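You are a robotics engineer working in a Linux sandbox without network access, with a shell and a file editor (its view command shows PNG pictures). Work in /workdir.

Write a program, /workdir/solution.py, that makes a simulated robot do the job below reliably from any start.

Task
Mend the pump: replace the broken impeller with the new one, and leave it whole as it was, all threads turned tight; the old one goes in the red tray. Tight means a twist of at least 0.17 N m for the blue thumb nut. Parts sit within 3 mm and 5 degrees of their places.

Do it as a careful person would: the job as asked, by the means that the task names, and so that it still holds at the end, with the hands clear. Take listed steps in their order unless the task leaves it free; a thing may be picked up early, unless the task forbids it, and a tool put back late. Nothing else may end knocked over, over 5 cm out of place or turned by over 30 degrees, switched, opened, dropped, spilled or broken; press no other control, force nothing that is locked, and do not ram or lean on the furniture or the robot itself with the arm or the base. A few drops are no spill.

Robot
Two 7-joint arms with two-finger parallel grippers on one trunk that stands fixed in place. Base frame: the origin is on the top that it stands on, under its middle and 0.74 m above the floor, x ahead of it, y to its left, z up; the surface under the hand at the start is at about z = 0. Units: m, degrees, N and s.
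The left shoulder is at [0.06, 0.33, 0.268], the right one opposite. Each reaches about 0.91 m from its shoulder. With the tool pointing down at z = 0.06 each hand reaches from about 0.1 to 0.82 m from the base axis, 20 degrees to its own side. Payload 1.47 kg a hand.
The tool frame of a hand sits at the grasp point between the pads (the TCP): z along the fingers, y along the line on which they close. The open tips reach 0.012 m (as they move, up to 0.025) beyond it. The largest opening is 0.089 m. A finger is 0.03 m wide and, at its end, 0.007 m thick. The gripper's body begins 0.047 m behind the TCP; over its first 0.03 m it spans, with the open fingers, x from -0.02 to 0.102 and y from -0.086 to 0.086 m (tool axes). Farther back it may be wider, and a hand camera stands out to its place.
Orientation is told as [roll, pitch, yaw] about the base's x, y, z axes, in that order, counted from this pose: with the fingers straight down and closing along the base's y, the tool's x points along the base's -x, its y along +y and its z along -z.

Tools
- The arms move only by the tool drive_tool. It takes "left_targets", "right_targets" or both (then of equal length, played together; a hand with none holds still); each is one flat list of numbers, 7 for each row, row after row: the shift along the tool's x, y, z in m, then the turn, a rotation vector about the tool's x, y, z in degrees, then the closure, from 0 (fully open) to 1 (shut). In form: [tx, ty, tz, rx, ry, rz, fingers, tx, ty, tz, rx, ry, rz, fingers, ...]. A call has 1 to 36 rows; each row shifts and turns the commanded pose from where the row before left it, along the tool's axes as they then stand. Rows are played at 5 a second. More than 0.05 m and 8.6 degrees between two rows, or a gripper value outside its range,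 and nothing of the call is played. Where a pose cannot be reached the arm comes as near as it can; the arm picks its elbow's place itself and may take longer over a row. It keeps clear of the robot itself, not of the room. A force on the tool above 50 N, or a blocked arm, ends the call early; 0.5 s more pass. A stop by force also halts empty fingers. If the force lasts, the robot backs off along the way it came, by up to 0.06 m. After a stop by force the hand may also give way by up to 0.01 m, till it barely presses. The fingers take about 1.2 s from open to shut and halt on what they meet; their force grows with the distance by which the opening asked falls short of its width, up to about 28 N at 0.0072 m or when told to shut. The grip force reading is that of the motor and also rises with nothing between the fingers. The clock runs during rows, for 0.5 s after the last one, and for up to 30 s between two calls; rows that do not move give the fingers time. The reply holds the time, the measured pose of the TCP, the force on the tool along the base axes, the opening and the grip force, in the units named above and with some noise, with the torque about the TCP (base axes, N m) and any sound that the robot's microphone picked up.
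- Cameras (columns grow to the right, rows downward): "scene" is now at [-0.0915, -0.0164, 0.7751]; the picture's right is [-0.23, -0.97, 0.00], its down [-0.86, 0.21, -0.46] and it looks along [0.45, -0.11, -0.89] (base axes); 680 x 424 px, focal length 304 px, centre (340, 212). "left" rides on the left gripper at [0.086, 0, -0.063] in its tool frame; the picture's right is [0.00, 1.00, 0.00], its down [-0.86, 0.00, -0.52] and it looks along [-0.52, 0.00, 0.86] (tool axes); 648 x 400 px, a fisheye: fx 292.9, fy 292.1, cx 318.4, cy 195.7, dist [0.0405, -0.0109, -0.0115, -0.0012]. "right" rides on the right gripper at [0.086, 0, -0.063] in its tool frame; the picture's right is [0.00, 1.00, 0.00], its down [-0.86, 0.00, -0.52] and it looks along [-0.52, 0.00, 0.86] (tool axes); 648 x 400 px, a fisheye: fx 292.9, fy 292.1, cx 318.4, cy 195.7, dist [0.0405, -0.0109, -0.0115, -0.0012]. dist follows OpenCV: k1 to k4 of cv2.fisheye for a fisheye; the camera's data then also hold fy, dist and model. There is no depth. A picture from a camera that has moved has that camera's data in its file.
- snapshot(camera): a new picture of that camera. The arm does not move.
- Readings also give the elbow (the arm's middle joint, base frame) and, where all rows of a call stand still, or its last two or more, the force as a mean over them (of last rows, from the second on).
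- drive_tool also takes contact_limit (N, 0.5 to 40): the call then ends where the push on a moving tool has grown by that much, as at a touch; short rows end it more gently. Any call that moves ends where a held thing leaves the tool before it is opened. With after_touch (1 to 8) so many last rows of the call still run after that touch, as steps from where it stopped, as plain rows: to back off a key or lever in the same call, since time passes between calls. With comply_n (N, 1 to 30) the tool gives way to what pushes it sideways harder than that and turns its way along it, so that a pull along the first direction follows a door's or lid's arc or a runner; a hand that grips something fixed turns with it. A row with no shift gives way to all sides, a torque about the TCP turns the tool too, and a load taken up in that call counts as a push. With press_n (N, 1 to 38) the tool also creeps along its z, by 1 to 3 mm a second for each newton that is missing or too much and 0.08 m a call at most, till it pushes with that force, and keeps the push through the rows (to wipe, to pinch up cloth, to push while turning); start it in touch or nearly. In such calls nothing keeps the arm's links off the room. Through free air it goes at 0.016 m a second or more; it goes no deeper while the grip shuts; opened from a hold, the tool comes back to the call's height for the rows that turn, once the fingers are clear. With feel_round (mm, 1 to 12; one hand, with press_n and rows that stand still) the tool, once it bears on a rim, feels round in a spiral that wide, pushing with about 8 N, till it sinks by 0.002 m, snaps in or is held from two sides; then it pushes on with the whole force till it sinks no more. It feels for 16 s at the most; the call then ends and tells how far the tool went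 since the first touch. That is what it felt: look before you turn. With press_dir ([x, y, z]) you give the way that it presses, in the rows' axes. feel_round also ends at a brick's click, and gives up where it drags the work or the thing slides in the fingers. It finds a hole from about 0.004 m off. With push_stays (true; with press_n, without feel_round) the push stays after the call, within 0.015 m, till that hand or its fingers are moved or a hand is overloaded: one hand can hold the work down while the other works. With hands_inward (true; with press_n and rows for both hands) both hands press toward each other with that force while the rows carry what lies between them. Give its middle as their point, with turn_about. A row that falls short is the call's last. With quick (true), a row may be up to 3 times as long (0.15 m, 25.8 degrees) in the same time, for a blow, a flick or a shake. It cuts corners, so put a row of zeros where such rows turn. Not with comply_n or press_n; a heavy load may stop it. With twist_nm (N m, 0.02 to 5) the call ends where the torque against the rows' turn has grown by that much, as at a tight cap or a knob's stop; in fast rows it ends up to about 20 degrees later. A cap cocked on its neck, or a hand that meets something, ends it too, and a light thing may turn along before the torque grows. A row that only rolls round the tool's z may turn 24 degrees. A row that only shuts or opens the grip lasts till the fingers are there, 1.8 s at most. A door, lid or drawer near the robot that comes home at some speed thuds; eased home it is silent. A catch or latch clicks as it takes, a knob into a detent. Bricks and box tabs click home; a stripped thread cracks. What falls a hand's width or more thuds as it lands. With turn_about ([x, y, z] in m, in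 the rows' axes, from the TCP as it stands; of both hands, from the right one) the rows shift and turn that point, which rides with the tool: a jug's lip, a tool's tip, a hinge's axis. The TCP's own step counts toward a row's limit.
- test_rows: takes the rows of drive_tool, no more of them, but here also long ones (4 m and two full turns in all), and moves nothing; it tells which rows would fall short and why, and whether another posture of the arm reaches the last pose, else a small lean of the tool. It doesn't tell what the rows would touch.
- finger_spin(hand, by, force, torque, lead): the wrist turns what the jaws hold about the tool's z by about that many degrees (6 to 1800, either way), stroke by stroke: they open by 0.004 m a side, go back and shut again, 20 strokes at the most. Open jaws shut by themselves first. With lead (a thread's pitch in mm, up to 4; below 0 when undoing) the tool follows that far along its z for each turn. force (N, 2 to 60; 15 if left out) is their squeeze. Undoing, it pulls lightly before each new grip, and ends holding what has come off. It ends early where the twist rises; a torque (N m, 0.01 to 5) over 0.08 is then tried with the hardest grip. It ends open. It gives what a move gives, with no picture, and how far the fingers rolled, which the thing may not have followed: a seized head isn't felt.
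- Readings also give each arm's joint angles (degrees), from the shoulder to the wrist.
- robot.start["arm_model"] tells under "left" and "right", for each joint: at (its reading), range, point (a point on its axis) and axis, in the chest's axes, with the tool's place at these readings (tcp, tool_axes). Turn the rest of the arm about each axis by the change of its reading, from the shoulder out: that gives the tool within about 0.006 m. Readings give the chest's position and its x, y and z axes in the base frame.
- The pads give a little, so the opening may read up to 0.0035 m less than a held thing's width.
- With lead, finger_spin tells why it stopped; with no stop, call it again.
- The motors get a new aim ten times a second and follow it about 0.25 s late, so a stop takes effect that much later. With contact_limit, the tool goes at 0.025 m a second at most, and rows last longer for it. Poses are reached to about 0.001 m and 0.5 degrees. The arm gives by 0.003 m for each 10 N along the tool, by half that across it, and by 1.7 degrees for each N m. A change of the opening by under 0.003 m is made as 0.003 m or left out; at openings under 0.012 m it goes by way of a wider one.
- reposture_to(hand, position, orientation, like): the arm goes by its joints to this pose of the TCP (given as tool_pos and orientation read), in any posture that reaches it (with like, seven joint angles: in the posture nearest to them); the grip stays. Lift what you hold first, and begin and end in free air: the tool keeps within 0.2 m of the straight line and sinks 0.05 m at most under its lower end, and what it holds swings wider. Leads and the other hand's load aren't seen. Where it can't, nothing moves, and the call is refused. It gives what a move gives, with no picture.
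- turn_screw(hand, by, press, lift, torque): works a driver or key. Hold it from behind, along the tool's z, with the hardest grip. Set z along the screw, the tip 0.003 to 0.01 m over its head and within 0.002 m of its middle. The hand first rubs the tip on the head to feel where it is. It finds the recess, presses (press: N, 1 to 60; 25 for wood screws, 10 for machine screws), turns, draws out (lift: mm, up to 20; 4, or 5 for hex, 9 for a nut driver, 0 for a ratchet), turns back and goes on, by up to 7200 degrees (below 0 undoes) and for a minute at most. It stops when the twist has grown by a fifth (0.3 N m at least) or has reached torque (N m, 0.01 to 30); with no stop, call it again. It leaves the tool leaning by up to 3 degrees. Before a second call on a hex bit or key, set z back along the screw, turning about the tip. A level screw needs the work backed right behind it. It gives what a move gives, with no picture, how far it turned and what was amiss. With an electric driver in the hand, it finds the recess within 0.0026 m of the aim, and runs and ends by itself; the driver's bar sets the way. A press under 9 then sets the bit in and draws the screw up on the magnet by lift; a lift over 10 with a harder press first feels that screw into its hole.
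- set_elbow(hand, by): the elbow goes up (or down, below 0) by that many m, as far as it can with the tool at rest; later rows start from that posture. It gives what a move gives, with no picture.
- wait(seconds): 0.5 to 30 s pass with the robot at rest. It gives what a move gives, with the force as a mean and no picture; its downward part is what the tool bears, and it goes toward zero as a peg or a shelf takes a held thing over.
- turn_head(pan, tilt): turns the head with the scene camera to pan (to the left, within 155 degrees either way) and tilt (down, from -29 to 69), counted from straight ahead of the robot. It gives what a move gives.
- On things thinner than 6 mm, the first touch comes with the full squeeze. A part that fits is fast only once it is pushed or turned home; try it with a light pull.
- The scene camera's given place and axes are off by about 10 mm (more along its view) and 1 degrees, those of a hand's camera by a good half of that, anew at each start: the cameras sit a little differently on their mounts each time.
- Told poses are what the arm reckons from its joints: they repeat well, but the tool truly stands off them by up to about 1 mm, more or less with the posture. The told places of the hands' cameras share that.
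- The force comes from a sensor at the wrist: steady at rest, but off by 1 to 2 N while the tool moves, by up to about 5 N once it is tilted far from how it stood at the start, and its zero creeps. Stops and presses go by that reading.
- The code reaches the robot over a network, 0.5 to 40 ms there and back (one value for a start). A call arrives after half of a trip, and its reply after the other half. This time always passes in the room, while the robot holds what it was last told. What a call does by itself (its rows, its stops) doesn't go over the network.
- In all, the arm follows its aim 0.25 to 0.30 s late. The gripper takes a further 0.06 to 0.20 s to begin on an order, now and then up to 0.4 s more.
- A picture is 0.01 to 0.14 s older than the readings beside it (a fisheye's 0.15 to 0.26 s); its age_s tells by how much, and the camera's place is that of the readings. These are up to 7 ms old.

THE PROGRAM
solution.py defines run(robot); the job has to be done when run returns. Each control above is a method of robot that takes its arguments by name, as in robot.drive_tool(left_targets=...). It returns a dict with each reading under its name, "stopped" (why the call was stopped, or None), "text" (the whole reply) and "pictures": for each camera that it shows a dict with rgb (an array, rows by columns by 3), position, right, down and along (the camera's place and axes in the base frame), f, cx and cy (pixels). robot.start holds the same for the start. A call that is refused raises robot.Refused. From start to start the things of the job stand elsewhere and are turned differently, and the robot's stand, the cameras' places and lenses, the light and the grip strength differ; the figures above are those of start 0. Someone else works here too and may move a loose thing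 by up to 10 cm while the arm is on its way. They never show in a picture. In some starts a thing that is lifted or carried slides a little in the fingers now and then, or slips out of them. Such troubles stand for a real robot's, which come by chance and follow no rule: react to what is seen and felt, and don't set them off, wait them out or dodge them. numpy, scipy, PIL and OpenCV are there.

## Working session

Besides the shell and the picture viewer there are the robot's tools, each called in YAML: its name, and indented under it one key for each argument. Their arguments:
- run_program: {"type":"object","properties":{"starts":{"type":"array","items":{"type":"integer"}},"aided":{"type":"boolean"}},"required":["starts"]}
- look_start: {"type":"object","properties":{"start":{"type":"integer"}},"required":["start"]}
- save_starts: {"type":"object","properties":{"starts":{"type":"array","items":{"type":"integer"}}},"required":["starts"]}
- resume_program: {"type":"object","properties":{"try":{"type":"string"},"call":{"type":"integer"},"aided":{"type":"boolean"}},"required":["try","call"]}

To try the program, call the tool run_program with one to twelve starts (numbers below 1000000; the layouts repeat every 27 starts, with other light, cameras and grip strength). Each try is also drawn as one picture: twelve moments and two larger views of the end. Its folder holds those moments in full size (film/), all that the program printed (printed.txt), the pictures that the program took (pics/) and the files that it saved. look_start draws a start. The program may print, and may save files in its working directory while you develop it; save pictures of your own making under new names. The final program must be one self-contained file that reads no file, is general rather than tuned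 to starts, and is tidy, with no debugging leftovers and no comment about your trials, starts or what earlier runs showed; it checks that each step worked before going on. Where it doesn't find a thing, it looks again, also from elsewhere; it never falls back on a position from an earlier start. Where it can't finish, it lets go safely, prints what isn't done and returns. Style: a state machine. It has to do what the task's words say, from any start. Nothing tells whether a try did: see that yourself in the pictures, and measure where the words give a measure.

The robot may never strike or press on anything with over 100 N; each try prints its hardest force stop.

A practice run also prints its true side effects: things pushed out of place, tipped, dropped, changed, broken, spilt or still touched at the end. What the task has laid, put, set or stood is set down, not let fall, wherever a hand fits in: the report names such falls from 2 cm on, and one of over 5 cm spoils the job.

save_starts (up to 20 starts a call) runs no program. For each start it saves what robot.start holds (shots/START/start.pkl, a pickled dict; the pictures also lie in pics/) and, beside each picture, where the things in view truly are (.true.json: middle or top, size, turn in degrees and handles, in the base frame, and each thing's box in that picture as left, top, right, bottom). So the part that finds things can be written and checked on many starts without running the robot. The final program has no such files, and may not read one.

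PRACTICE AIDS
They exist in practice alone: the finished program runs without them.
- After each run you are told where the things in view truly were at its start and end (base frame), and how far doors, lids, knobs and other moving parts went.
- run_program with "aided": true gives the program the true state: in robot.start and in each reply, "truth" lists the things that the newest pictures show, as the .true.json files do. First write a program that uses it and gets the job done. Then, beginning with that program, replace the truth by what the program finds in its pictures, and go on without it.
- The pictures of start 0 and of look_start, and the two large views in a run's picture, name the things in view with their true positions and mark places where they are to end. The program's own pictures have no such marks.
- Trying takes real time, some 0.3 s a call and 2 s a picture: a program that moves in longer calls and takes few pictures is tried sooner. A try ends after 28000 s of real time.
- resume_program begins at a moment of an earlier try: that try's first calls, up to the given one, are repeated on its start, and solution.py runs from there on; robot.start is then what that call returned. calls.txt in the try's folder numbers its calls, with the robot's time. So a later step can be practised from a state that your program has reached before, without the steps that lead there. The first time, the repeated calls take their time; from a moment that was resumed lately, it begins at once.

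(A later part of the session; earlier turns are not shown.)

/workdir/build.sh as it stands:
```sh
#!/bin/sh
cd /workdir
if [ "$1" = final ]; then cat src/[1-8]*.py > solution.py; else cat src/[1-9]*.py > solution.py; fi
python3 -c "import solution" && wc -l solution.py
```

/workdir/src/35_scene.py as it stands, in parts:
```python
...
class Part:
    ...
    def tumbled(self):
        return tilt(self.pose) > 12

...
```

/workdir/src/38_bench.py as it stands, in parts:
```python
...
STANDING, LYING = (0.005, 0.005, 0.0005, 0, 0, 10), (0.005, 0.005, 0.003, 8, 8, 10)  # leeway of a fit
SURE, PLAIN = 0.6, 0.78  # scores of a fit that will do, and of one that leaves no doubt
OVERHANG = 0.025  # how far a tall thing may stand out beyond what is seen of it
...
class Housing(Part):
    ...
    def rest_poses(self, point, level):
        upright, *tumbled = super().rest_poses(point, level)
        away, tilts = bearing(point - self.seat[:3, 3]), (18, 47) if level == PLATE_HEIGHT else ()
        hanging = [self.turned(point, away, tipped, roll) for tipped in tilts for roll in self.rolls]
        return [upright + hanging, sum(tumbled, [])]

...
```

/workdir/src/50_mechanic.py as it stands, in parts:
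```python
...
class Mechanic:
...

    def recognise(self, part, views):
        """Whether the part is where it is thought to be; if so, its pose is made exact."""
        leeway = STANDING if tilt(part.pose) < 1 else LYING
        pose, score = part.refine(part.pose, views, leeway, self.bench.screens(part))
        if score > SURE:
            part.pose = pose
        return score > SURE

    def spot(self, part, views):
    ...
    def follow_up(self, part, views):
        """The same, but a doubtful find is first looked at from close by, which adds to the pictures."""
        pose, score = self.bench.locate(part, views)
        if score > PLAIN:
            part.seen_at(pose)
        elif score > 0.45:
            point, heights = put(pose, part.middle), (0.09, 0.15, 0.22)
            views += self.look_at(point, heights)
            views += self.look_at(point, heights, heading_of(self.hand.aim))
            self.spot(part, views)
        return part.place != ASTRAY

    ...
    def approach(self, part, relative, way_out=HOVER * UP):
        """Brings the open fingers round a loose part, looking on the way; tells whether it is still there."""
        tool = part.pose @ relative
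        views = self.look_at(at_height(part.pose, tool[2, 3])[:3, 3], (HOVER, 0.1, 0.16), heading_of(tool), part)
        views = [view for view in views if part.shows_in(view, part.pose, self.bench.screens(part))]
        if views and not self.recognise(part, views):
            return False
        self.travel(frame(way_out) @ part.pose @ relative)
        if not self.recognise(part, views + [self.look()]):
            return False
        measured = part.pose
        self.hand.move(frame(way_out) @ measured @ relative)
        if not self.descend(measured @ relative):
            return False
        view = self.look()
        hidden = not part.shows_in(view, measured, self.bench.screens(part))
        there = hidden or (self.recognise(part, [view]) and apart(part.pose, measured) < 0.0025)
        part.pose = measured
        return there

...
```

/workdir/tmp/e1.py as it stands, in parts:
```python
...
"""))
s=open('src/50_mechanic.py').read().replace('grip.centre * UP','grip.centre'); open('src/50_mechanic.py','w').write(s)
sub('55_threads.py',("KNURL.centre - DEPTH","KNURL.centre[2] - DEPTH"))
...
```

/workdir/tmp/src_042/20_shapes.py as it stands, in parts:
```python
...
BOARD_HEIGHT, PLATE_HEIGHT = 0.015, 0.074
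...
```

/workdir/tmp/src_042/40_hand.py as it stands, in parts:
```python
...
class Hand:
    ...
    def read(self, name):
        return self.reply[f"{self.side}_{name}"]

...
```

```bash
cd /workdir; cat tmp/hset.py; cat tmp/hl8.py; cat src/95_exp.py; cat tmp/lk.py
```

```text
import sys; sys.path.insert(0,'/workdir/tmp')
from hl import *
import hl, functools
CASES=[('042_start194',(20,21)),('042_start186',(39,40)),('043_start170',(18,19)),('043_start171',(18,19)),('043_start173',(18,19)),('043_start175',(26,27)),('043_start175',(37,38)),('043_start175',(48,49)),
 ('043_start167',(18,19)),('043_start170',(29,30)),('043_start171',(29,30)),('043_start172',(18,19)),('043_start173',(29,30)),('043_start175',(59,60)),('043_start175',(18,19))]
if __name__=='__main__':
    out=[]
    for name,ks in CASES:
        log=pickle.load(open(f'/workdir/runs/{name}/log.pkl','rb'))
        c=[o for k in ks for o in (log[k]['truth']['things'] if isinstance(log[k]['truth'],dict) else log[k]['truth']) if o['name']=='pump housing' and 'centre' in o][0]
        out.append((name,ks,[log[k] for k in ks],c))
    pickle.dump(out,open('/workdir/tmp/hset.pkl','wb'))
def cases():
    for name,ks,ents,c in pickle.load(open('/workdir/tmp/hset.pkl','rb')):
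        d=ents[-1]; cam=Camera(d['pic'],d['tool']); cam.mount=d['mount']; cam.table=d['table']
        views=[View(cam,e['pic'],e['tool'],e['gap']) for e in ents]
        b=Bench(); b.place_pump(d['pump']); b.clutter=d['clutter'].astype(float)
        for p,(pose,place) in zip(b.parts,d['parts']): p.pose,p.place=pose,place
        b.housing.place=ASTRAY
        yield name[-3:]+'_%d'%ks[0],b,b.housing,views,c
def err(g,c): return 'none' if g is None else 'tilt %3.0f yaw %4.0f err %4.1f'%(tilt(g),bearing(g[:,0]),1000*np.linalg.norm(put(g,(-0.003,0,0.0292))-c['centre']))
import sys; sys.path.insert(0,'/workdir/tmp')
from hset import *
import solution
for i,(name,b,part,views,c) in enumerate(list(cases())):
    if i%2!=int(sys.argv[1]): continue
    rec=[]; solution.TABLE=i>=8
    solution.DBG=lambda *a: rec.append(a)
    t=time.time(); g,s=b.locate(part,views)
    print(name,c['tilt'],int(c['yaw']),'%.2f'%s,err(g,c),'%.0fs'%(time.time()-t),len(rec),flush=True)
    for a in sorted(rec,key=lambda a:-a[6])[:2]: print('     ',np.round(1000*(a[1]-c['centre'])),'g%.0f'%tilt(a[3]),err(a[4],c),'%.2f %.2f lik %.2f rank %d first %.2f lead %.2f'%a[5:11],flush=True)


def _settle(job, state=State.RECOVER):
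    visits = collections.Counter(); fails = 0
    while state in (State.RECOVER, State.UNWIND, State.SEARCH, State.SET_RIGHT, State.DRAW_OUT):
        visits[state] += 1
        if visits[state] > 4 or fails > 2: return False
        try:
            getattr(job, state.name.lower())(); state = job.next_state(state)
        except (Trouble, job.robot.Refused) as t:
            state = State.RECOVER; fails += 1 + ('not to be found' in str(t))
    return True


def _true_housing():
    t = _S['truth'] or []
    t = t['things'] if isinstance(t, dict) else t
    return next((o for o in t if o['name'] == 'pump housing' and 'centre' in o), None)


_loc = Bench.locate
def _cheat(b, part, views):
    c = _true_housing()
    if part is not b.housing or c is None or c['centre'][2] < 0.05 or _CHEAT == 0: return _loc(b, part, views)
    screens = b.screens(part); point = np.array(c['centre']); views = views[-2:]
    gs = []
    for yaw in range(0, 360, 15):
        for roll in range(0, 360, 3):
            g = frame(point) @ spin(yaw) @ frame(axes=rotation([0, c['tilt'], 0])) @ spin(roll) @ frame(-np.array((-0.003, 0, part.height / 2)))
            if abs(wrap(bearing(g[:, 0]) - c['yaw'])) < 2: gs.append(g)
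    gs.sort(key=lambda g: -part.likeness(g, views, screens))
    r = surest([part.refine(g, views, LYING, screens) for g in gs[:4]] + [(None, 0)])
    L('CHEAT', len(_pics) - 1, f'{r[1]:.2f}', _P(r[0]), _truth(part, r[0]))
    return r
_CHEAT = 0
Bench.locate = _cheat


def _drop(job, rng):
    m, b, h = job.mechanic, job.bench, job.hand
    part = m.load
    for _ in range(20):
        r, d = rng.uniform(0.045, 0.08), rng.uniform(-120, 40)
        want = frame(b.pump[:3, 3] + r * unit(d) + (STUD_TOP + rng.uniform(0.004, 0.025)) * UP) @ spin(bearing(b.pump[:, 0]) + rng.uniform(-40, 40))
        tool = m.choose([want @ inverse(m.hold)], 0.05)
        if tool is not None: break
    m.travel(tool)
    h.set_fingers(m.grip.width + 0.012)
    part.pose, part.place, m.load = h.pose @ m.hold, ASTRAY, None
    job.robot.wait(seconds=2)
    h.move(raised(h.aim, 0.04))
    t0 = _S['t']; m.look(); c = _true_housing()
    L('DROPPED', f'r {r * 1000:.0f}', c and (c['centre'], c['tilt'], c['yaw']))
    ok = _settle(job, State.SEARCH)
    L('RESCUE', part.name, ok, round(_S['t'] - t0), part.place, _P(part.pose), _truth(part, part.pose))
    return ok


def _experiment(job, state):
    m, b = job.mechanic, job.bench
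    rng = np.random.default_rng(int(abs(job.hand.pose[1, 3]) * 1e5))
    while state not in (State.REMOVE_HOUSING, State.FINISH):
        try:
            getattr(job, state.name.lower())(); state = job.next_state(state)
        except (Trouble, job.robot.Refused) as t:
            state = State.RECOVER
        if _S['t'] > 900: return
    part = b.housing
    for _ in range(4):
        for _ in range(3):
            try:
                if not m.load: m.pick_up(part)
                break
            except Trouble as t:
                L('!! pick', t); _settle(job)
        if not m.load or not _drop(job, rng):
            break
    job.finish()
# lk.py RUN scale cols k1 k2 ... : sheet of the program's looks -> tmp/o.png
import sys,pickle,cv2,numpy as np
sys.path.insert(0,'/workdir/tmp')
from dev import sheet
log=pickle.load(open(f'/workdir/runs/{sys.argv[1]}/log.pkl','rb')); s=float(sys.argv[2]); ims=[]
for k in sys.argv[4:]:
    crop=None
    if '@' in k: k,c=k.split('@'); crop=[int(v) for v in c.split(',')]
    im=np.ascontiguousarray(np.asarray(log[int(k)]['pic']['rgb'])[...,::-1]).astype(np.uint8)
    if crop: im=im[crop[1]:crop[3],crop[0]:crop[2]]
    im=cv2.resize(im,None,fx=s,fy=s,interpolation=cv2.INTER_CUBIC if s>1 else cv2.INTER_AREA)
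    cv2.putText(im,k,(3,14),0,0.5,(0,255,255),1); ims.append(im)
sheet(ims,int(sys.argv[3]),'/workdir/tmp/o.png')
```

```bash
cd /workdir; grep -n "DROPPED\|RESCUE\|!!" runs/044_start182/log.txt | cut -c1-200; echo; grep -E "locate|recognise|look |choose|!!|DROPPED|RESCUE" runs/044_start182/log.txt | tail -60 | cut -c1-170
```

```text
165: 338.4 DROPPED r 78 ([0.087, -0.159, 0.031], 144, -4.0)
195: 436.8 !! set_right: the housing is not where it was seen
236: 546.7 !! set_right: the housing is not where it was seen
278: 657.4 !! set_right: the housing is not where it was seen
279: 657.4 RESCUE housing False 320 not in sight [74.0, -150.4, 56.4] yaw-4.0 tilt144.0 err[-0.9, -0.1, 0.2] tt144 ty-4

 430.9 look 23 [141.9, -166.7, 133.9] w94 lean[28.2, 48.7]
 430.9 recognise housing n2 0.66 [73.9, -150.4, 56.5] yaw-4.1 tilt144.2 err[-1.1, -0.1, 0.2] tt144 ty-4
 436.8 look 24 [141.0, -165.4, 83.7] w93 lean[27.9, 48.7]
 436.8 recognise housing n1 0.52 [74.1, -150.4, 56.4] yaw-3.8 tilt144.0 err[-0.7, -0.1, 0.2] tt144 ty-4
 436.8 !! set_right: the housing is not where it was seen
 444.4 look 25 [290.4, -379.4, 360.7] w-57 lean[0.0, 0.1]
 448.1 look 26 [289.8, -139.8, 359.3] w-5 lean[-0.1, 0.1]
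 451.6 look 27 [229.8, 60.1, 359.4] w-19 lean[0.0, 0.1]
 451.6 recognise nut n3 0.89 [307.9, -176.9, -0.1] yaw-160.4 tilt0.0 err[-0.1, 0.1, -0.6] tt0 ty-15
 451.6 recognise nut n3 0.87 [177.5, 98.1, 0.0] yaw-2.1 tilt0.0 err[-0.5, 0.1, -0.5] tt0 ty17
 451.6 recognise nut n3 0.88 [316.6, -242.9, -0.2] yaw53.7 tilt0.0 err[-0.4, 0.1, -0.7] tt0 ty-37
 451.6 recognise new impeller n3 0.84 [232.0, -162.5, -0.0] yaw14.5 tilt0.0 err[-0.0, 0.5, -0.5] tt0 ty11
 451.6 recognise tray n3 0.81 [362.3, -424.0, -0.1] yaw114.5 tilt0.0 truth none
 451.6 choose [73.9, -150.4, 220.0] w-19 lean[0.0, -0.0]
 457.8 look 28 [73.6, -151.0, 219.7] w-19 lean[-0.2, -0.1]
 457.8 choose [73.9, -150.4, 220.0] w41 lean[0.0, -0.0]
 461.6 look 29 [74.4, -150.5, 220.2] w40 lean[0.0, -0.0]
 461.6 locate housing n2 0.76 [73.9, -150.3, 56.5] yaw-4.1 tilt144.2 err[-1.1, -0.1, 0.2] tt144 ty-4
 461.6 choose [46.5, -138.8, 118.1] w-56 lean[0.0, -0.0]
 496.7 look 30 [46.8, -139.2, 118.0] w-56 lean[0.2, -0.1]
 496.7 choose [81.1, -158.8, 118.1] w53 lean[0.0, -0.0]
 502.3 look 31 [80.9, -159.0, 118.4] w53 lean[-0.1, 0.0]
 502.3 locate housing n4 0.66 [73.3, -150.0, 57.1] yaw-3.0 tilt141.7 err[-0.5, 0.1, 1.4] tt144 ty-4
 502.3 choose [140.4, -164.2, 86.9] w92 lean[26.6, 49.3]
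 533.1 choose [73.3, -150.0, 136.9] w56 lean[0.0, -0.0]
 535.4 look 32 [73.7, -149.8, 137.0] w56 lean[-0.2, 0.1]
 535.4 recognise housing n1 0.83 [74.1, -150.4, 56.5] yaw-3.8 tilt143.9 err[-0.8, -0.3, 0.2] tt144 ty-4
 541.1 look 33 [142.4, -165.8, 133.3] w93 lean[27.7, 51.1]
 541.1 recognise housing n2 0.69 [74.1, -150.4, 56.3] yaw-4.0 tilt144.0 err[-0.8, -0.2, 0.0] tt144 ty-4
 546.7 look 34 [142.1, -165.5, 83.0] w93 lean[28.1, 51.4]
 546.7 recognise housing n1 0.52 [74.0, -150.2, 56.5] yaw-3.9 tilt144.0 err[-0.8, 0.1, 0.2] tt144 ty-4
 546.7 !! set_right: the housing is not where it was seen
 554.0 look 35 [328.7, -430.4, 361.3] w25 lean[-0.1, 0.1]
 557.9 look 36 [328.7, -189.8, 360.4] w72 lean[0.1, -0.4]
 561.4 look 37 [269.8, 10.3, 360.1] w64 lean[-0.2, -0.1]
 561.4 recognise nut n3 0.84 [307.4, -176.6, 0.2] yaw-160.4 tilt0.0 err[-0.6, 0.4, -0.3] tt0 ty-15
 561.4 recognise nut n3 0.84 [176.9, 98.7, 0.3] yaw-2.1 tilt0.0 err[-1.1, 0.7, -0.2] tt0 ty17
 561.4 recognise nut n3 0.87 [316.4, -242.4, 0.2] yaw53.7 tilt0.0 err[-0.6, 0.6, -0.3] tt0 ty-37
 561.4 recognise new impeller n3 0.86 [231.6, -162.0, 0.5] yaw12.1 tilt0.0 err[-0.4, 1.0, -0.0] tt0 ty11
 561.4 recognise tray n3 0.85 [362.0, -423.5, 0.7] yaw114.4 tilt0.0 truth none
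 561.4 choose [74.1, -150.4, 220.0] w56 lean[0.0, -0.0]
 568.1 look 38 [74.6, -150.8, 219.0] w55 lean[0.2, -0.1]
 568.1 choose [74.1, -150.4, 220.0] w-4 lean[0.0, -0.0]
 571.9 look 39 [74.9, -150.3, 220.3] w-5 lean[0.1, 0.2]
 571.9 locate housing n2 0.77 [74.1, -150.2, 56.9] yaw-4.0 tilt144.1 err[-0.9, -0.1, 0.7] tt144 ty-4
 571.9 choose [46.7, -138.7, 118.6] w-56 lean[0.0, -0.0]
 605.7 look 40 [46.5, -138.8, 118.2] w-56 lean[-0.1, -0.1]
 605.7 choose [81.4, -158.7, 118.6] w23 lean[0.0, -0.0]
 611.9 look 41 [81.5, -158.6, 118.3] w23 lean[-0.2, 0.1]
 611.9 locate housing n4 0.71 [74.0, -150.5, 56.3] yaw-4.3 tilt144.6 err[-1.2, -0.3, -0.1] tt144 ty-4
 611.9 choose [141.7, -166.3, 83.2] w94 lean[28.2, 48.4]
 642.7 choose [74.0, -150.5, 133.2] w26 lean[0.0, -0.0]
 645.0 look 42 [74.2, -151.0, 133.7] w26 lean[0.0, -0.0]
 645.0 recognise housing n1 0.80 [73.9, -150.4, 56.4] yaw-3.9 tilt143.9 err[-1.0, -0.3, 0.2] tt144 ty-4
 651.7 look 43 [141.1, -165.9, 135.0] w94 lean[27.7, 47.5]
 651.7 recognise housing n2 0.67 [74.0, -150.4, 56.4] yaw-4.0 tilt144.0 err[-0.9, -0.1, 0.2] tt144 ty-4
 657.4 look 44 [141.2, -165.5, 83.8] w93 lean[28.0, 47.9]
 657.4 recognise housing n1 0.52 [73.6, -150.4, 56.3] yaw-3.7 tilt144.0 err[-1.2, -0.2, 0.1] tt144 ty-4
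 657.4 !! set_right: the housing is not where it was seen
 657.4 RESCUE housing False 320 not in sight [74.0, -150.4, 56.4] yaw-4.0 tilt144.0 err[-0.9, -0.1, 0.2] tt144 ty-4
```

```bash
cd /workdir; cp -r src tmp/src_044; mv src/95_exp.py tmp/95_exp_last.py
python3 - <<'E'
import re
def sub(f,a,b):
    s=open(f).read(); assert s.count(a)==1,(f,a,s.count(a)); open(f,'w').write(s.replace(a,b))
sub('src/38_bench.py','''SURE, PLAIN = 0.6, 0.78  # scores of a fit that will do, and of one that leaves no doubt''',
 '''FAINT, SURE, PLAIN = 0.45, 0.6, 0.78  # scores of a fit: worth a closer look, good enough, beyond doubt''')
sub('src/38_bench.py','''        return [upright + hanging, sum(tumbled, [])]''','''        return [upright + hanging, sum(tumbled if level < PLATE_HEIGHT else tumbled[:1], [])]''')
sub('src/50_mechanic.py','''    def recognise(self, part, views):
''','''    def recognise(self, part, views, enough=SURE):
''')
sub('src/50_mechanic.py','''        if score > SURE:
            part.pose = pose
        return score > SURE
''','''        if score > enough:
            part.pose = pose
        return score > enough
''')
sub('src/50_mechanic.py','elif score > 0.45:','elif score > FAINT:')
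sub('src/50_mechanic.py','self.recognise(part, [view]) and apart','self.recognise(part, [view], FAINT) and apart')
E
./build.sh; cat tmp/t7.py | head -30; ls runs | sed 's/_.*//' | sort | uniq -c | tail -20; grep -c "locate nut\|locate new" runs/0{3[0-9],4[0-2]}_*/log.txt 2>/dev/null | grep -v ":[0-2]$" | head -60
```

```text
1892 solution.py
import sys,time; sys.path.insert(0,'tmp')
from dev import *
G=load(*ALL); globals().update({k:G[k] for k in ('tilt','bearing','put','STANDING','ASTRAY','SEAT','LOOSE','HAND','SCRAPPED')})
M={'seat':SEAT,'hand':HAND,'table':LOOSE,'tray':SCRAPPED,'astray':ASTRAY}
def W(run,k):
    b,V,log=world(run,k,G)
    for p in b.parts: p.place=M.get(p.place,p.place)
    return b,V,log
def show(r): return 'none' if r[0] is None else f"{np.round(r[0][:3,3]*1000,1)} yaw {bearing(r[0][:,0]):.1f} tilt {tilt(r[0]):.1f} score {r[1]:.2f}"
if __name__=='__main__':
    b,V,log=W('020_start10',16); h=b.housing
    t=time.time(); r=h.refine(h.pose,[V[16]],STANDING,b.solids(h)); print(show(r),time.time()-t)
    h.place=ASTRAY
    for ks in ([16],[17,18],[17,18,19],[17,18,19,20]):
        t=time.time(); print(ks,show(b.locate(h,[V[k] for k in ks])),time.time()-t)
    for run in ('020_start3','020_start10'):
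        b,V,log=W(run,12); o=b.old; o.place=LOOSE
        print('old',show(o.refine(o.pose,[V[12]],STANDING,b.solids(o))), [ (np.round(p,3),l) for p,l in b.leads(o,[V[12]],G['ON_TABLE'])])
    for run in ('020_start3','020_start10','020_start1','020_start21'):
        b,V,log=W(run,10); b.clutter=G['carve'](b.clutter,[V[k] for k in range(11)]); b.new.place=b.tray.place=ASTRAY
        for p in b.parts[:5]: p.place=SEAT; p.pose=p.seat
        b.account_for(b.solids())
        for p in (b.new,b.tray):
            t=time.time(); print(run,p.name,show(b.locate(p,[V[k] for k in range(11)])),round(time.time()-t,1))
      1 025
     12 026
      2 027
      1 028
      2 029
      1 030
     12 031
      8 032
      6 033
      4 034
     12 035
      1 036
      1 037
     12 038
      2 039
      4 040
      4 041
     12 042
      6 043
      6 044
runs/031_start127/log.txt:3
runs/031_start132/log.txt:8
runs/032_start134/log.txt:9
runs/032_start135/log.txt:18
runs/032_start136/log.txt:220
runs/032_start137/log.txt:19
runs/032_start139/log.txt:11
runs/032_start141/log.txt:22
runs/032_start142/log.txt:153
runs/032_start144/log.txt:28
runs/033_start135/log.txt:269
runs/033_start137/log.txt:8
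runs/033_start142/log.txt:9
runs/033_start146/log.txt:10
runs/033_start148/log.txt:10
runs/033_start150/log.txt:110
runs/034_start142/log.txt:22
runs/034_start148/log.txt:18
runs/034_start152/log.txt:10
runs/035_start157/log.txt:6
runs/035_start162/log.txt:20
runs/040_start165/log.txt:15
runs/040_start166/log.txt:9
runs/040_start168/log.txt:16
runs/040_start174/log.txt:6
runs/041_start169/log.txt:13
runs/041_start177/log.txt:10
runs/041_start181/log.txt:6
runs/041_start183/log.txt:11
runs/042_start186/log.txt:6
```

```bash
cd /workdir; (NUT=1 timeout 540 python3 tmp/cls.py 032_start135 032_start141 034_start142 034_start148 040_start165 > tmp/a0.txt 2>&1 &  NUT=1 timeout 540 python3 tmp/cls.py 035_start162 040_start168 041_start169 041_start177 041_start183 032_start144 > tmp/a1.txt 2>&1; wait); cat tmp/a0.txt tmp/a1.txt
```

```text
135 16 nut was 0.60   0.0 | now 0.78 tilt 179 true 180 err 0.6 11.0s
135 23 nut was 0.61   0.0 | now 0.72 tilt 178 true 180 err 0.7 27.7s
135 30 nut was 0.66   0.0 | now 0.74 tilt 179 true 180 err 0.8 25.9s
135 37 nut was 0.71 178.7 | now 0.73 tilt 179 true 180 err 1.1 23.7s
135 43 nut was 0.59  88.2 | now 0.71 tilt 90 true 90 err 2.3 42.5s
135 51 nut was 0.60  90.4 | now 0.74 tilt 94 true 90 err 1.6 42.5s
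135 74 nut was 0.60   0.0 | now 0.71 tilt 179 true 180 err 0.9 39.6s
135 83 nut was 0.73  84.4 | now 0.73 tilt 84 true 90 err 0.8 43.9s
141 16 nut was 0.67  67.7 | now 0.72 tilt 91 true 90 err 1.6 43.3s
141 53 nut was 0.74 179.0 | now 0.74 tilt 179 true 180 err 0.8 31.5s
141 61 nut was 0.69   0.0 | now 0.77 tilt 177 true 180 err 1.0 46.6s
141 70 nut was 0.75 178.9 | now 0.75 tilt 179 true 180 err 0.7 38.0s
141 72 new was 0.67 177.9 | now 0.88 tilt 136 true 134 err 1.1 7.0s
141 80 nut was 0.63   0.0 | now 0.72 tilt 178 true 180 err 1.3 36.0s
141 86 new was 0.56  90.9 | now 0.82 tilt 136 true 134 err 0.4 7.6s
141 94 nut was 0.61   0.0 | now 0.72 tilt 180 true 180 err 1.0 33.5s
141 96 new was 0.52   0.0 | now 0.83 tilt 135 true 134 err 1.3 11.6s
162 37 new was 0.57   0.0 | now 0.80 tilt 137 true 134 err 0.4 9.3s
162 50 new was 0.54   0.0 | now 0.80 tilt 137 true 134 err 0.3 57.2s
162 69 new was 0.52 163.7 | now 0.76 tilt 138 true 134 err 2.1 122.6s
162 77 new was 0.81 138.5 | now 0.85 tilt 138 true 134 err 1.4 6.5s
162 83 new was 0.83 177.2 | now 0.85 tilt 180 true 180 err 2.0 13.5s
162 89 new was 0.78 113.7 | now 0.78 tilt 113 true 111 err 1.6 18.2s
169 32 nut was 0.73 175.8 | now 0.74 tilt 178 true 180 err 1.2 31.3s
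169 40 nut was 0.73  83.2 | now 0.74 tilt 82 true 90 err 0.8 29.4s
144 16 nut was 0.55   0.0 | now 0.67 tilt 180 true 180 err 0.8 30.0s
144 25 nut was 0.70  84.8 | now 0.73 tilt 83 true 90 err 1.6 26.7s
144 39 nut was 0.66  77.4 | now 0.67 tilt 79 true 90 err 1.9 8.0s
144 44 nut was 0.69  88.4 | now 0.71 tilt 89 true 90 err 2.9 50.8s
144 49 nut was 0.67  88.2 | now 0.69 tilt 88 true 90 err 0.8 32.7s
144 54 nut was 0.68  90.8 | now 0.70 tilt 91 true 90 err 0.8 26.8s
144 59 nut was 0.68  89.3 | now 0.69 tilt 89 true 90 err 0.6 26.3s
144 64 nut was 0.70  88.1 | now 0.72 tilt 89 true 90 err 0.9 28.6s
```

```bash
cd /workdir; ./build.sh final; awk 'length>120' solution.py | wc -l; python3 -m pyflakes solution.py 2>&1 | head; grep -n "open(\|pickle\|truth" solution.py; cp solution.py tmp/solution_045.py
```

```text
1793 solution.py
0
python3.13: No module named pyflakes
```

run_program:
  starts: [212,213,214,215,216,217,218,219,220,221,222,223]

```text
start 212: the program ran to its end; ended at 999 s after 545 calls; force stops 0; side effects: none; picture: runs/045_start212/film.png
truly, at the start (base frame, m): new impeller middle [0.165, 0.054, 0.012], turned -158.0 degrees; pump housing middle [0.26, 0.053, 0.103], turned -90.0 degrees; blue thumb nut middle [0.26, -0.003, 0.113], turned -90.0 degrees; blue thumb nut middle [0.303, 0.08, 0.113], turned -90.0 degrees; blue thumb nut middle [0.217, 0.08, 0.113], turned -90.0 degrees; broken impeller middle [0.26, 0.05, 0.086], turned -90.0 degrees; red tray inside top [0.225, -0.318, 0.004], turned -60.0 degrees; pump leaflet middle [0.558, -0.206, 0.133], turned -102.0 degrees; red tray middle [0.225, -0.318, 0.013], turned -60.0 degrees
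truly, at the end (base frame, m): new impeller middle [0.26, 0.05, 0.086], turned -180.0 degrees; pump housing middle [0.261, 0.053, 0.103], turned -90.0 degrees; blue thumb nut middle [0.26, -0.003, 0.113], turned -33.0 degrees; blue thumb nut middle [0.303, 0.08, 0.113], turned -104.0 degrees; blue thumb nut middle [0.217, 0.08, 0.113], turned -120.0 degrees; broken impeller middle [0.237, -0.34, 0.016], turned 167.0 degrees; red tray inside top [0.225, -0.318, 0.004], turned -60.0 degrees; pump leaflet middle [0.558, -0.206, 0.133], turned -102.0 degrees; red tray middle [0.225, -0.318, 0.013], turned -60.0 degrees
The pump is mended.

start 213: the program ran to its end; ended at 891 s after 496 calls; force stops 0; side effects: none; picture: runs/045_start213/film.png
truly, at the start (base frame, m): new impeller middle [0.398, 0.018, 0.012], turned 7.0 degrees; pump housing middle [0.26, 0.053, 0.103], turned -90.0 degrees; blue thumb nut middle [0.26, -0.003, 0.113], turned -90.0 degrees; blue thumb nut middle [0.303, 0.08, 0.113], turned -90.0 degrees; blue thumb nut middle [0.217, 0.08, 0.113], turned -90.0 degrees; broken impeller middle [0.26, 0.05, 0.086], turned -90.0 degrees; red tray inside top [0.273, -0.413, 0.004], turned -84.0 degrees; pump leaflet middle [0.517, -0.248, 0.133], turned -83.0 degrees
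truly, at the end (base frame, m): new impeller middle [0.26, 0.05, 0.086], turned 0.0 degrees; pump housing middle [0.261, 0.052, 0.103], turned -90.0 degrees; blue thumb nut middle [0.26, -0.003, 0.113], turned -6.0 degrees; blue thumb nut middle [0.303, 0.08, 0.113], turned -179.0 degrees; blue thumb nut middle [0.217, 0.08, 0.113], turned -27.0 degrees; broken impeller middle [0.274, -0.415, 0.016], turned -180.0 degrees; red tray inside top [0.273, -0.413, 0.004], turned -84.0 degrees; pump leaflet middle [0.517, -0.248, 0.133], turned -83.0 degrees
While fitting the new impeller: stopped in row 6 (right hand): the held thing left the tool; the commanded pose is now the measured one
The pump is mended.

start 214: the program ran to its end; ended at 849 s after 457 calls; force stops 0; side effects: none; picture: runs/045_start214/film.png
truly, at the start (base frame, m): new impeller middle [0.386, -0.153, 0.012], turned 85.0 degrees; pump housing middle [0.147, -0.062, 0.103], turned -45.0 degrees; blue thumb nut middle [0.186, -0.101, 0.113], turned -45.0 degrees; blue thumb nut middle [0.158, -0.011, 0.113], turned -45.0 degrees; blue thumb nut middle [0.096, -0.073, 0.113], turned -45.0 degrees; broken impeller middle [0.148, -0.064, 0.086], turned -45.0 degrees; red tray inside top [0.362, -0.423, 0.004], turned -31.0 degrees; pump leaflet middle [0.53, -0.04, 0.133], turned -54.0 degrees; red tray middle [0.362, -0.423, 0.013], turned -31.0 degrees
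truly, at the end (base frame, m): new impeller middle [0.149, -0.063, 0.086], turned -135.0 degrees; pump housing middle [0.148, -0.062, 0.103], turned -45.0 degrees; blue thumb nut middle [0.186, -0.101, 0.113], turned -50.0 degrees; blue thumb nut middle [0.158, -0.011, 0.113], turned -20.0 degrees; blue thumb nut middle [0.096, -0.073, 0.113], turned -20.0 degrees; broken impeller middle [0.364, -0.423, 0.016], turned -104.0 degrees; red tray inside top [0.362, -0.423, 0.004], turned -31.0 degrees; pump leaflet middle [0.53, -0.04, 0.133], turned -54.0 degrees
The pump is mended.

start 215: the program ran to its end; ended at 819 s after 457 calls; force stops 0; side effects: none; picture: runs/045_start215/film.png
truly, at the start (base frame, m): new impeller middle [0.372, -0.018, 0.012], turned -62.0 degrees; pump housing middle [0.26, 0.053, 0.103], turned -90.0 degrees; blue thumb nut middle [0.26, -0.003, 0.113], turned -90.0 degrees; blue thumb nut middle [0.303, 0.081, 0.113], turned -90.0 degrees; blue thumb nut middle [0.217, 0.08, 0.113], turned -90.0 degrees; broken impeller middle [0.26, 0.05, 0.086], turned -90.0 degrees; red tray inside top [0.23, -0.249, 0.004], turned -84.0 degrees; pump leaflet middle [0.551, -0.213, 0.133], turned -82.0 degrees; red tray middle [0.23, -0.249, 0.013], turned -84.0 degrees
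truly, at the end (base frame, m): new impeller middle [0.26, 0.05, 0.086], turned -90.0 degrees; pump housing middle [0.26, 0.052, 0.103], turned -90.0 degrees; blue thumb nut middle [0.26, -0.003, 0.113], turned -35.0 degrees; blue thumb nut middle [0.303, 0.081, 0.113], turned -123.0 degrees; blue thumb nut middle [0.217, 0.08, 0.113], turned -25.0 degrees; broken impeller middle [0.23, -0.251, 0.016], turned -130.0 degrees; red tray inside top [0.23, -0.249, 0.004], turned -84.0 degrees; pump leaflet middle [0.551, -0.213, 0.133], turned -82.0 degrees; red tray middle [0.23, -0.249, 0.013], turned -84.0 degrees
The pump is mended.

start 216: the program ran to its end; ended at 911 s after 480 calls; force stops 0; side effects: none; picture: runs/045_start216/film.png
truly, at the start (base frame, m): new impeller middle [0.352, -0.229, 0.012], turned -42.0 degrees; pump housing middle [0.26, 0.053, 0.103], turned -90.0 degrees; blue thumb nut middle [0.26, -0.003, 0.113], turned -90.0 degrees; blue thumb nut middle [0.303, 0.08, 0.113], turned -90.0 degrees; blue thumb nut middle [0.217, 0.08, 0.113], turned -90.0 degrees; broken impeller middle [0.26, 0.05, 0.086], turned -90.0 degrees; red tray inside top [0.317, -0.353, 0.004], turned -84.0 degrees; pump leaflet middle [0.526, -0.242, 0.133], turned -98.0 degrees; red tray middle [0.317, -0.353, 0.013], turned -84.0 degrees
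truly, at the end (base frame, m): new impeller middle [0.26, 0.051, 0.086], turned -90.0 degrees; pump housing middle [0.261, 0.053, 0.103], turned -90.0 degrees; blue thumb nut middle [0.26, -0.003, 0.113], turned -36.0 degrees; blue thumb nut middle [0.303, 0.08, 0.113], turned -83.0 degrees; blue thumb nut middle [0.217, 0.08, 0.113], turned 21.0 degrees; broken impeller middle [0.318, -0.354, 0.016], turned 151.0 degrees; red tray inside top [0.317, -0.353, 0.004], turned -84.0 degrees; pump leaflet middle [0.526, -0.242, 0.133], turned -98.0 degrees; red tray middle [0.317, -0.353, 0.013], turned -84.0 degrees
The pump is mended.

start 217: the program ran to its end; ended at 827 s after 455 calls; force stops 0; side effects: none; picture: runs/045_start217/film.png
truly, at the start (base frame, m): new impeller middle [0.206, -0.24, 0.012], turned 46.0 degrees; pump housing middle [0.26, 0.053, 0.103], turned -90.0 degrees; blue thumb nut middle [0.26, -0.003, 0.113], turned -90.0 degrees; blue thumb nut middle [0.303, 0.081, 0.113], turned -90.0 degrees; blue thumb nut middle [0.217, 0.08, 0.113], turned -90.0 degrees; broken impeller middle [0.26, 0.05, 0.086], turned -90.0 degrees; red tray inside top [0.247, -0.373, 0.004], turned -72.0 degrees; pump leaflet middle [0.465, -0.267, 0.133], turned -93.0 degrees; red tray middle [0.247, -0.373, 0.013], turned -72.0 degrees
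truly, at the end (base frame, m): new impeller middle [0.26, 0.05, 0.086], turned 90.0 degrees; pump housing middle [0.26, 0.052, 0.103], turned -90.0 degrees; blue thumb nut middle [0.26, -0.003, 0.113], turned -37.0 degrees; blue thumb nut middle [0.303, 0.081, 0.113], turned -123.0 degrees; blue thumb nut middle [0.217, 0.08, 0.113], turned -35.0 degrees; broken impeller middle [0.248, -0.373, 0.016], turned 109.0 degrees; red tray inside top [0.247, -0.373, 0.004], turned -72.0 degrees; pump leaflet middle [0.465, -0.267, 0.133], turned -93.0 degrees; red tray middle [0.247, -0.373, 0.013], turned -72.0 degrees
The pump is mended.

start 218: the program ran to its end; ended at 885 s after 486 calls; force stops 0; side effects: none; picture: runs/045_start218/film.png
truly, at the start (base frame, m): new impeller middle [0.256, 0.027, 0.012], turned -135.0 degrees; pump housing middle [0.16, 0.003, 0.103], turned -90.0 degrees; blue thumb nut middle [0.16, -0.053, 0.113], turned -90.0 degrees; blue thumb nut middle [0.203, 0.03, 0.113], turned -90.0 degrees; blue thumb nut middle [0.117, 0.03, 0.113], turned -90.0 degrees; broken impeller middle [0.16, 0.0, 0.086], turned -90.0 degrees; red tray inside top [0.055, -0.185, 0.004], turned -106.0 degrees; pump leaflet middle [0.416, -0.275, 0.133], turned -87.0 degrees
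truly, at the end (base frame, m): new impeller middle [0.16, 0.001, 0.086], turned -90.0 degrees; pump housing middle [0.16, 0.002, 0.103], turned -90.0 degrees; blue thumb nut middle [0.16, -0.053, 0.113], turned -97.0 degrees; blue thumb nut middle [0.203, 0.03, 0.113], turned -66.0 degrees; blue thumb nut middle [0.117, 0.03, 0.113], turned 24.0 degrees; broken impeller middle [0.055, -0.186, 0.016], turned -72.0 degrees; red tray inside top [0.055, -0.185, 0.004], turned -106.0 degrees; pump leaflet middle [0.416, -0.275, 0.133], turned -87.0 degrees
The pump is mended.

start 219: the program ran to its end; ended at 832 s after 454 calls; force stops 0; side effects: none; picture: runs/045_start219/film.png
truly, at the start (base frame, m): new impeller middle [0.261, -0.184, 0.012], turned -11.0 degrees; pump housing middle [0.147, -0.062, 0.103], turned -45.0 degrees; blue thumb nut middle [0.186, -0.101, 0.113], turned -45.0 degrees; blue thumb nut middle [0.158, -0.011, 0.113], turned -45.0 degrees; blue thumb nut middle [0.096, -0.073, 0.113], turned -45.0 degrees; broken impeller middle [0.148, -0.064, 0.086], turned -45.0 degrees; red tray inside top [0.36, -0.446, 0.004], turned -58.0 degrees; red tray middle [0.36, -0.446, 0.013], turned -58.0 degrees; pump leaflet middle [0.487, -0.081, 0.133], turned -56.0 degrees
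truly, at the end (base frame, m): new impeller middle [0.149, -0.063, 0.086], turned 45.0 degrees; pump housing middle [0.147, -0.062, 0.103], turned -46.0 degrees; blue thumb nut middle [0.186, -0.101, 0.113], turned 71.0 degrees; blue thumb nut middle [0.158, -0.011, 0.113], turned 24.0 degrees; blue thumb nut middle [0.096, -0.073, 0.113], turned -17.0 degrees; broken impeller middle [0.36, -0.447, 0.016], turned -135.0 degrees; red tray inside top [0.36, -0.446, 0.004], turned -58.0 degrees; pump leaflet middle [0.487, -0.081, 0.133], turned -56.0 degrees
The pump is mended.

start 220: the program ran to its end; ended at 867 s after 511 calls; force stops 0; side effects: none; picture: runs/045_start220/film.png
truly, at the start (base frame, m): new impeller middle [0.315, 0.089, 0.012], turned -99.0 degrees; pump housing middle [0.21, 0.103, 0.103], turned -90.0 degrees; blue thumb nut middle [0.21, 0.047, 0.113], turned -90.0 degrees; blue thumb nut middle [0.253, 0.13, 0.113], turned -90.0 degrees; blue thumb nut middle [0.167, 0.13, 0.113], turned -90.0 degrees; red tray inside top [0.125, -0.139, 0.004], turned 19.0 degrees; pump leaflet middle [0.415, -0.201, 0.133], turned -99.0 degrees; pencil case middle [0.536, 0.525, 0.03], turned -83.0 degrees; red tray middle [0.125, -0.139, 0.013], turned 19.0 degrees
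truly, at the end (base frame, m): new impeller middle [0.21, 0.1, 0.086], turned -90.0 degrees; pump housing middle [0.211, 0.103, 0.103], turned -90.0 degrees; blue thumb nut middle [0.21, 0.047, 0.113], turned -19.0 degrees; blue thumb nut middle [0.253, 0.13, 0.113], turned -129.0 degrees; blue thumb nut middle [0.167, 0.13, 0.113], turned 20.0 degrees; broken impeller middle [0.15, -0.13, 0.016], turned -103.0 degrees; red tray inside top [0.125, -0.139, 0.004], turned 19.0 degrees; pump leaflet middle [0.415, -0.201, 0.133], turned -99.0 degrees; red tray middle [0.125, -0.139, 0.013], turned 19.0 degrees
While fitting the new impeller: the new impeller is not where it was seen
The pump is mended.

start 221: the program ran to its end; ended at 866 s after 484 calls; force stops 0; side effects: none; picture: runs/045_start221/film.png
truly, at the start (base frame, m): new impeller middle [0.235, -0.218, 0.012], turned 46.0 degrees; pump housing middle [0.147, -0.062, 0.103], turned -45.0 degrees; blue thumb nut middle [0.186, -0.101, 0.113], turned -45.0 degrees; blue thumb nut middle [0.158, -0.011, 0.113], turned -45.0 degrees; blue thumb nut middle [0.096, -0.073, 0.113], turned -45.0 degrees; broken impeller middle [0.148, -0.064, 0.086], turned -45.0 degrees; red tray inside top [0.297, -0.398, 0.004], turned 170.0 degrees; pump leaflet middle [0.503, -0.088, 0.133], turned -43.0 degrees; red tray middle [0.297, -0.398, 0.013], turned 170.0 degrees
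truly, at the end (base frame, m): new impeller middle [0.149, -0.063, 0.086], turned 135.0 degrees; pump housing middle [0.147, -0.061, 0.103], turned -45.0 degrees; blue thumb nut middle [0.186, -0.101, 0.113], turned -25.0 degrees; blue thumb nut middle [0.158, -0.011, 0.113], turned -10.0 degrees; blue thumb nut middle [0.096, -0.073, 0.113], turned -81.0 degrees; broken impeller middle [0.297, -0.398, 0.016], turned -143.0 degrees; red tray inside top [0.297, -0.398, 0.004], turned 170.0 degrees; pump leaflet middle [0.503, -0.088, 0.133], turned -43.0 degrees; red tray middle [0.297, -0.398, 0.013], turned 170.0 degrees
While fitting the new impeller: the new impeller is not where it was seen
The pump is mended.

start 222: the program ran to its end; ended at 883 s after 545 calls; force stops 0; side effects: none; picture: runs/045_start222/film.png
truly, at the start (base frame, m): new impeller middle [0.122, 0.14, 0.012], turned 32.0 degrees; pump housing middle [0.21, 0.103, 0.103], turned -90.0 degrees; blue thumb nut middle [0.21, 0.047, 0.113], turned -90.0 degrees; blue thumb nut middle [0.253, 0.13, 0.113], turned -90.0 degrees; blue thumb nut middle [0.167, 0.13, 0.113], turned -90.0 degrees; red tray inside top [0.205, -0.203, 0.004], turned -168.0 degrees; pump leaflet middle [0.462, -0.132, 0.133], turned -86.0 degrees; red tray middle [0.205, -0.203, 0.013], turned -168.0 degrees
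truly, at the end (base frame, m): new impeller middle [0.21, 0.101, 0.086], turned 0.0 degrees; pump housing middle [0.21, 0.103, 0.103], turned -90.0 degrees; blue thumb nut middle [0.21, 0.047, 0.113], turned -42.0 degrees; blue thumb nut middle [0.253, 0.13, 0.113], turned -111.0 degrees; blue thumb nut middle [0.167, 0.13, 0.113], turned 24.0 degrees; broken impeller middle [0.232, -0.2, 0.016], turned -145.0 degrees; red tray inside top [0.205, -0.203, 0.004], turned -168.0 degrees; pump leaflet middle [0.462, -0.132, 0.133], turned -86.0 degrees; red tray middle [0.205, -0.203, 0.013], turned -168.0 degrees
The pump is mended.

start 223: the program ran to its end; ended at 824 s after 459 calls; force stops 0; side effects: none; picture: runs/045_start223/film.png
truly, at the start (base frame, m): new impeller middle [0.355, -0.254, 0.012], turned 81.0 degrees; pump housing middle [0.147, -0.062, 0.103], turned -45.0 degrees; blue thumb nut middle [0.186, -0.101, 0.113], turned -45.0 degrees; blue thumb nut middle [0.158, -0.011, 0.113], turned -45.0 degrees; blue thumb nut middle [0.096, -0.073, 0.113], turned -45.0 degrees; broken impeller middle [0.148, -0.064, 0.086], turned -45.0 degrees; red tray inside top [0.403, -0.424, 0.004], turned -27.0 degrees; pump leaflet middle [0.538, -0.084, 0.133], turned -27.0 degrees; red tray middle [0.403, -0.424, 0.013], turned -27.0 degrees
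truly, at the end (base frame, m): new impeller middle [0.149, -0.063, 0.086], turned 135.0 degrees; pump housing middle [0.147, -0.061, 0.103], turned -45.0 degrees; blue thumb nut middle [0.186, -0.101, 0.113], turned 9.0 degrees; blue thumb nut middle [0.158, -0.011, 0.113], turned -4.0 degrees; blue thumb nut middle [0.096, -0.073, 0.113], turned -32.0 degrees; broken impeller middle [0.404, -0.423, 0.016], turned -119.0 degrees; red tray inside top [0.403, -0.424, 0.004], turned -27.0 degrees; pump leaflet middle [0.538, -0.084, 0.133], turned -27.0 degrees
The pump is mended.
```

View /workdir/runs/045_start213/film.png

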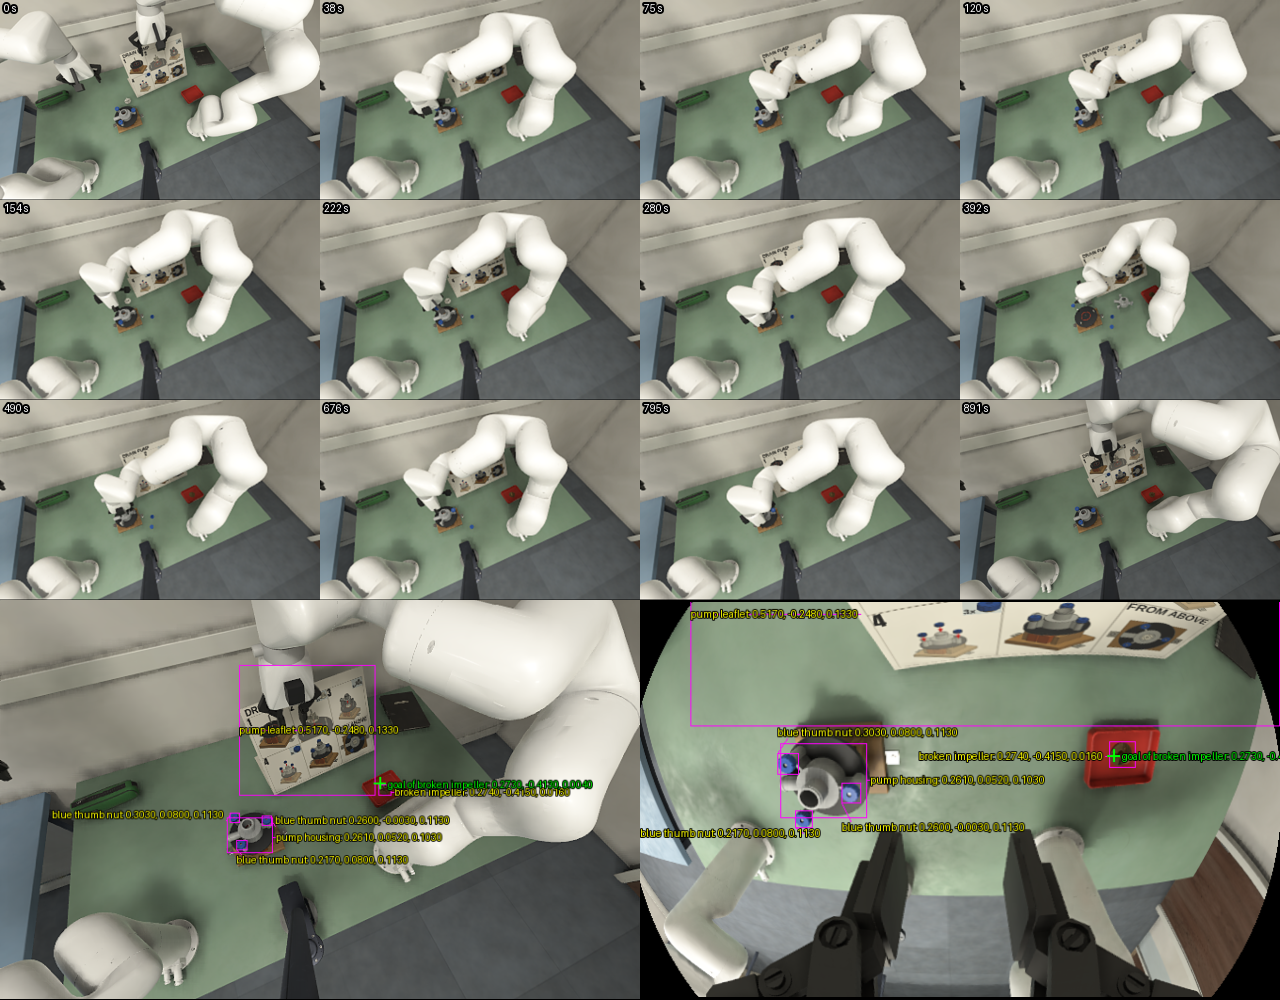

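```bash
cd /workdir; ls runs/045_start213 runs/045_start213/film; cat runs/045_start213/printed.txt; head -5 runs/045_start213/calls.txt | cut -c1-300
```

```text
runs/045_start213:
calls.txt
film
film.png
pics
printed.txt
solution.py

runs/045_start213/film:
00_0s.png
01_38s.png
02_75s.png
03_120s.png
04_154s.png
05_222s.png
06_280s.png
07_392s.png
08_490s.png
09_676s.png
10_795s.png
11_891s.png
While fitting the new impeller: stopped in row 6 (right hand): the held thing left the tool; the commanded pose is now the measured one
The pump is mended.
1 1.2 s drive_tool
2 2.5 s reposture_to
3 3.3 s drive_tool
4 6.8 s reposture_to
5 10.4 s drive_tool
```

```bash
cd /workdir
cat > tmp/ends.py <<'E'
import sys,glob,cv2,numpy as np
ims=[]
for f in sorted(glob.glob(f'/workdir/runs/{sys.argv[1]}_*/film.png')):
    im=cv2.imread(f)[600:,640:]
    im=cv2.resize(im,None,fx=0.62,fy=0.62,interpolation=cv2.INTER_AREA)
    cv2.putText(im,f.split('/')[-2][-3:],(4,240),0,0.7,(0,255,255),2); ims.append(im)
while len(ims)%3: ims.append(ims[0]*0)
cv2.imwrite('/workdir/tmp/o.png',np.vstack([np.hstack(ims[i:i+3]) for i in range(0,len(ims),3)]))
E
python3 tmp/ends.py 045
```

```text
(no output)
```

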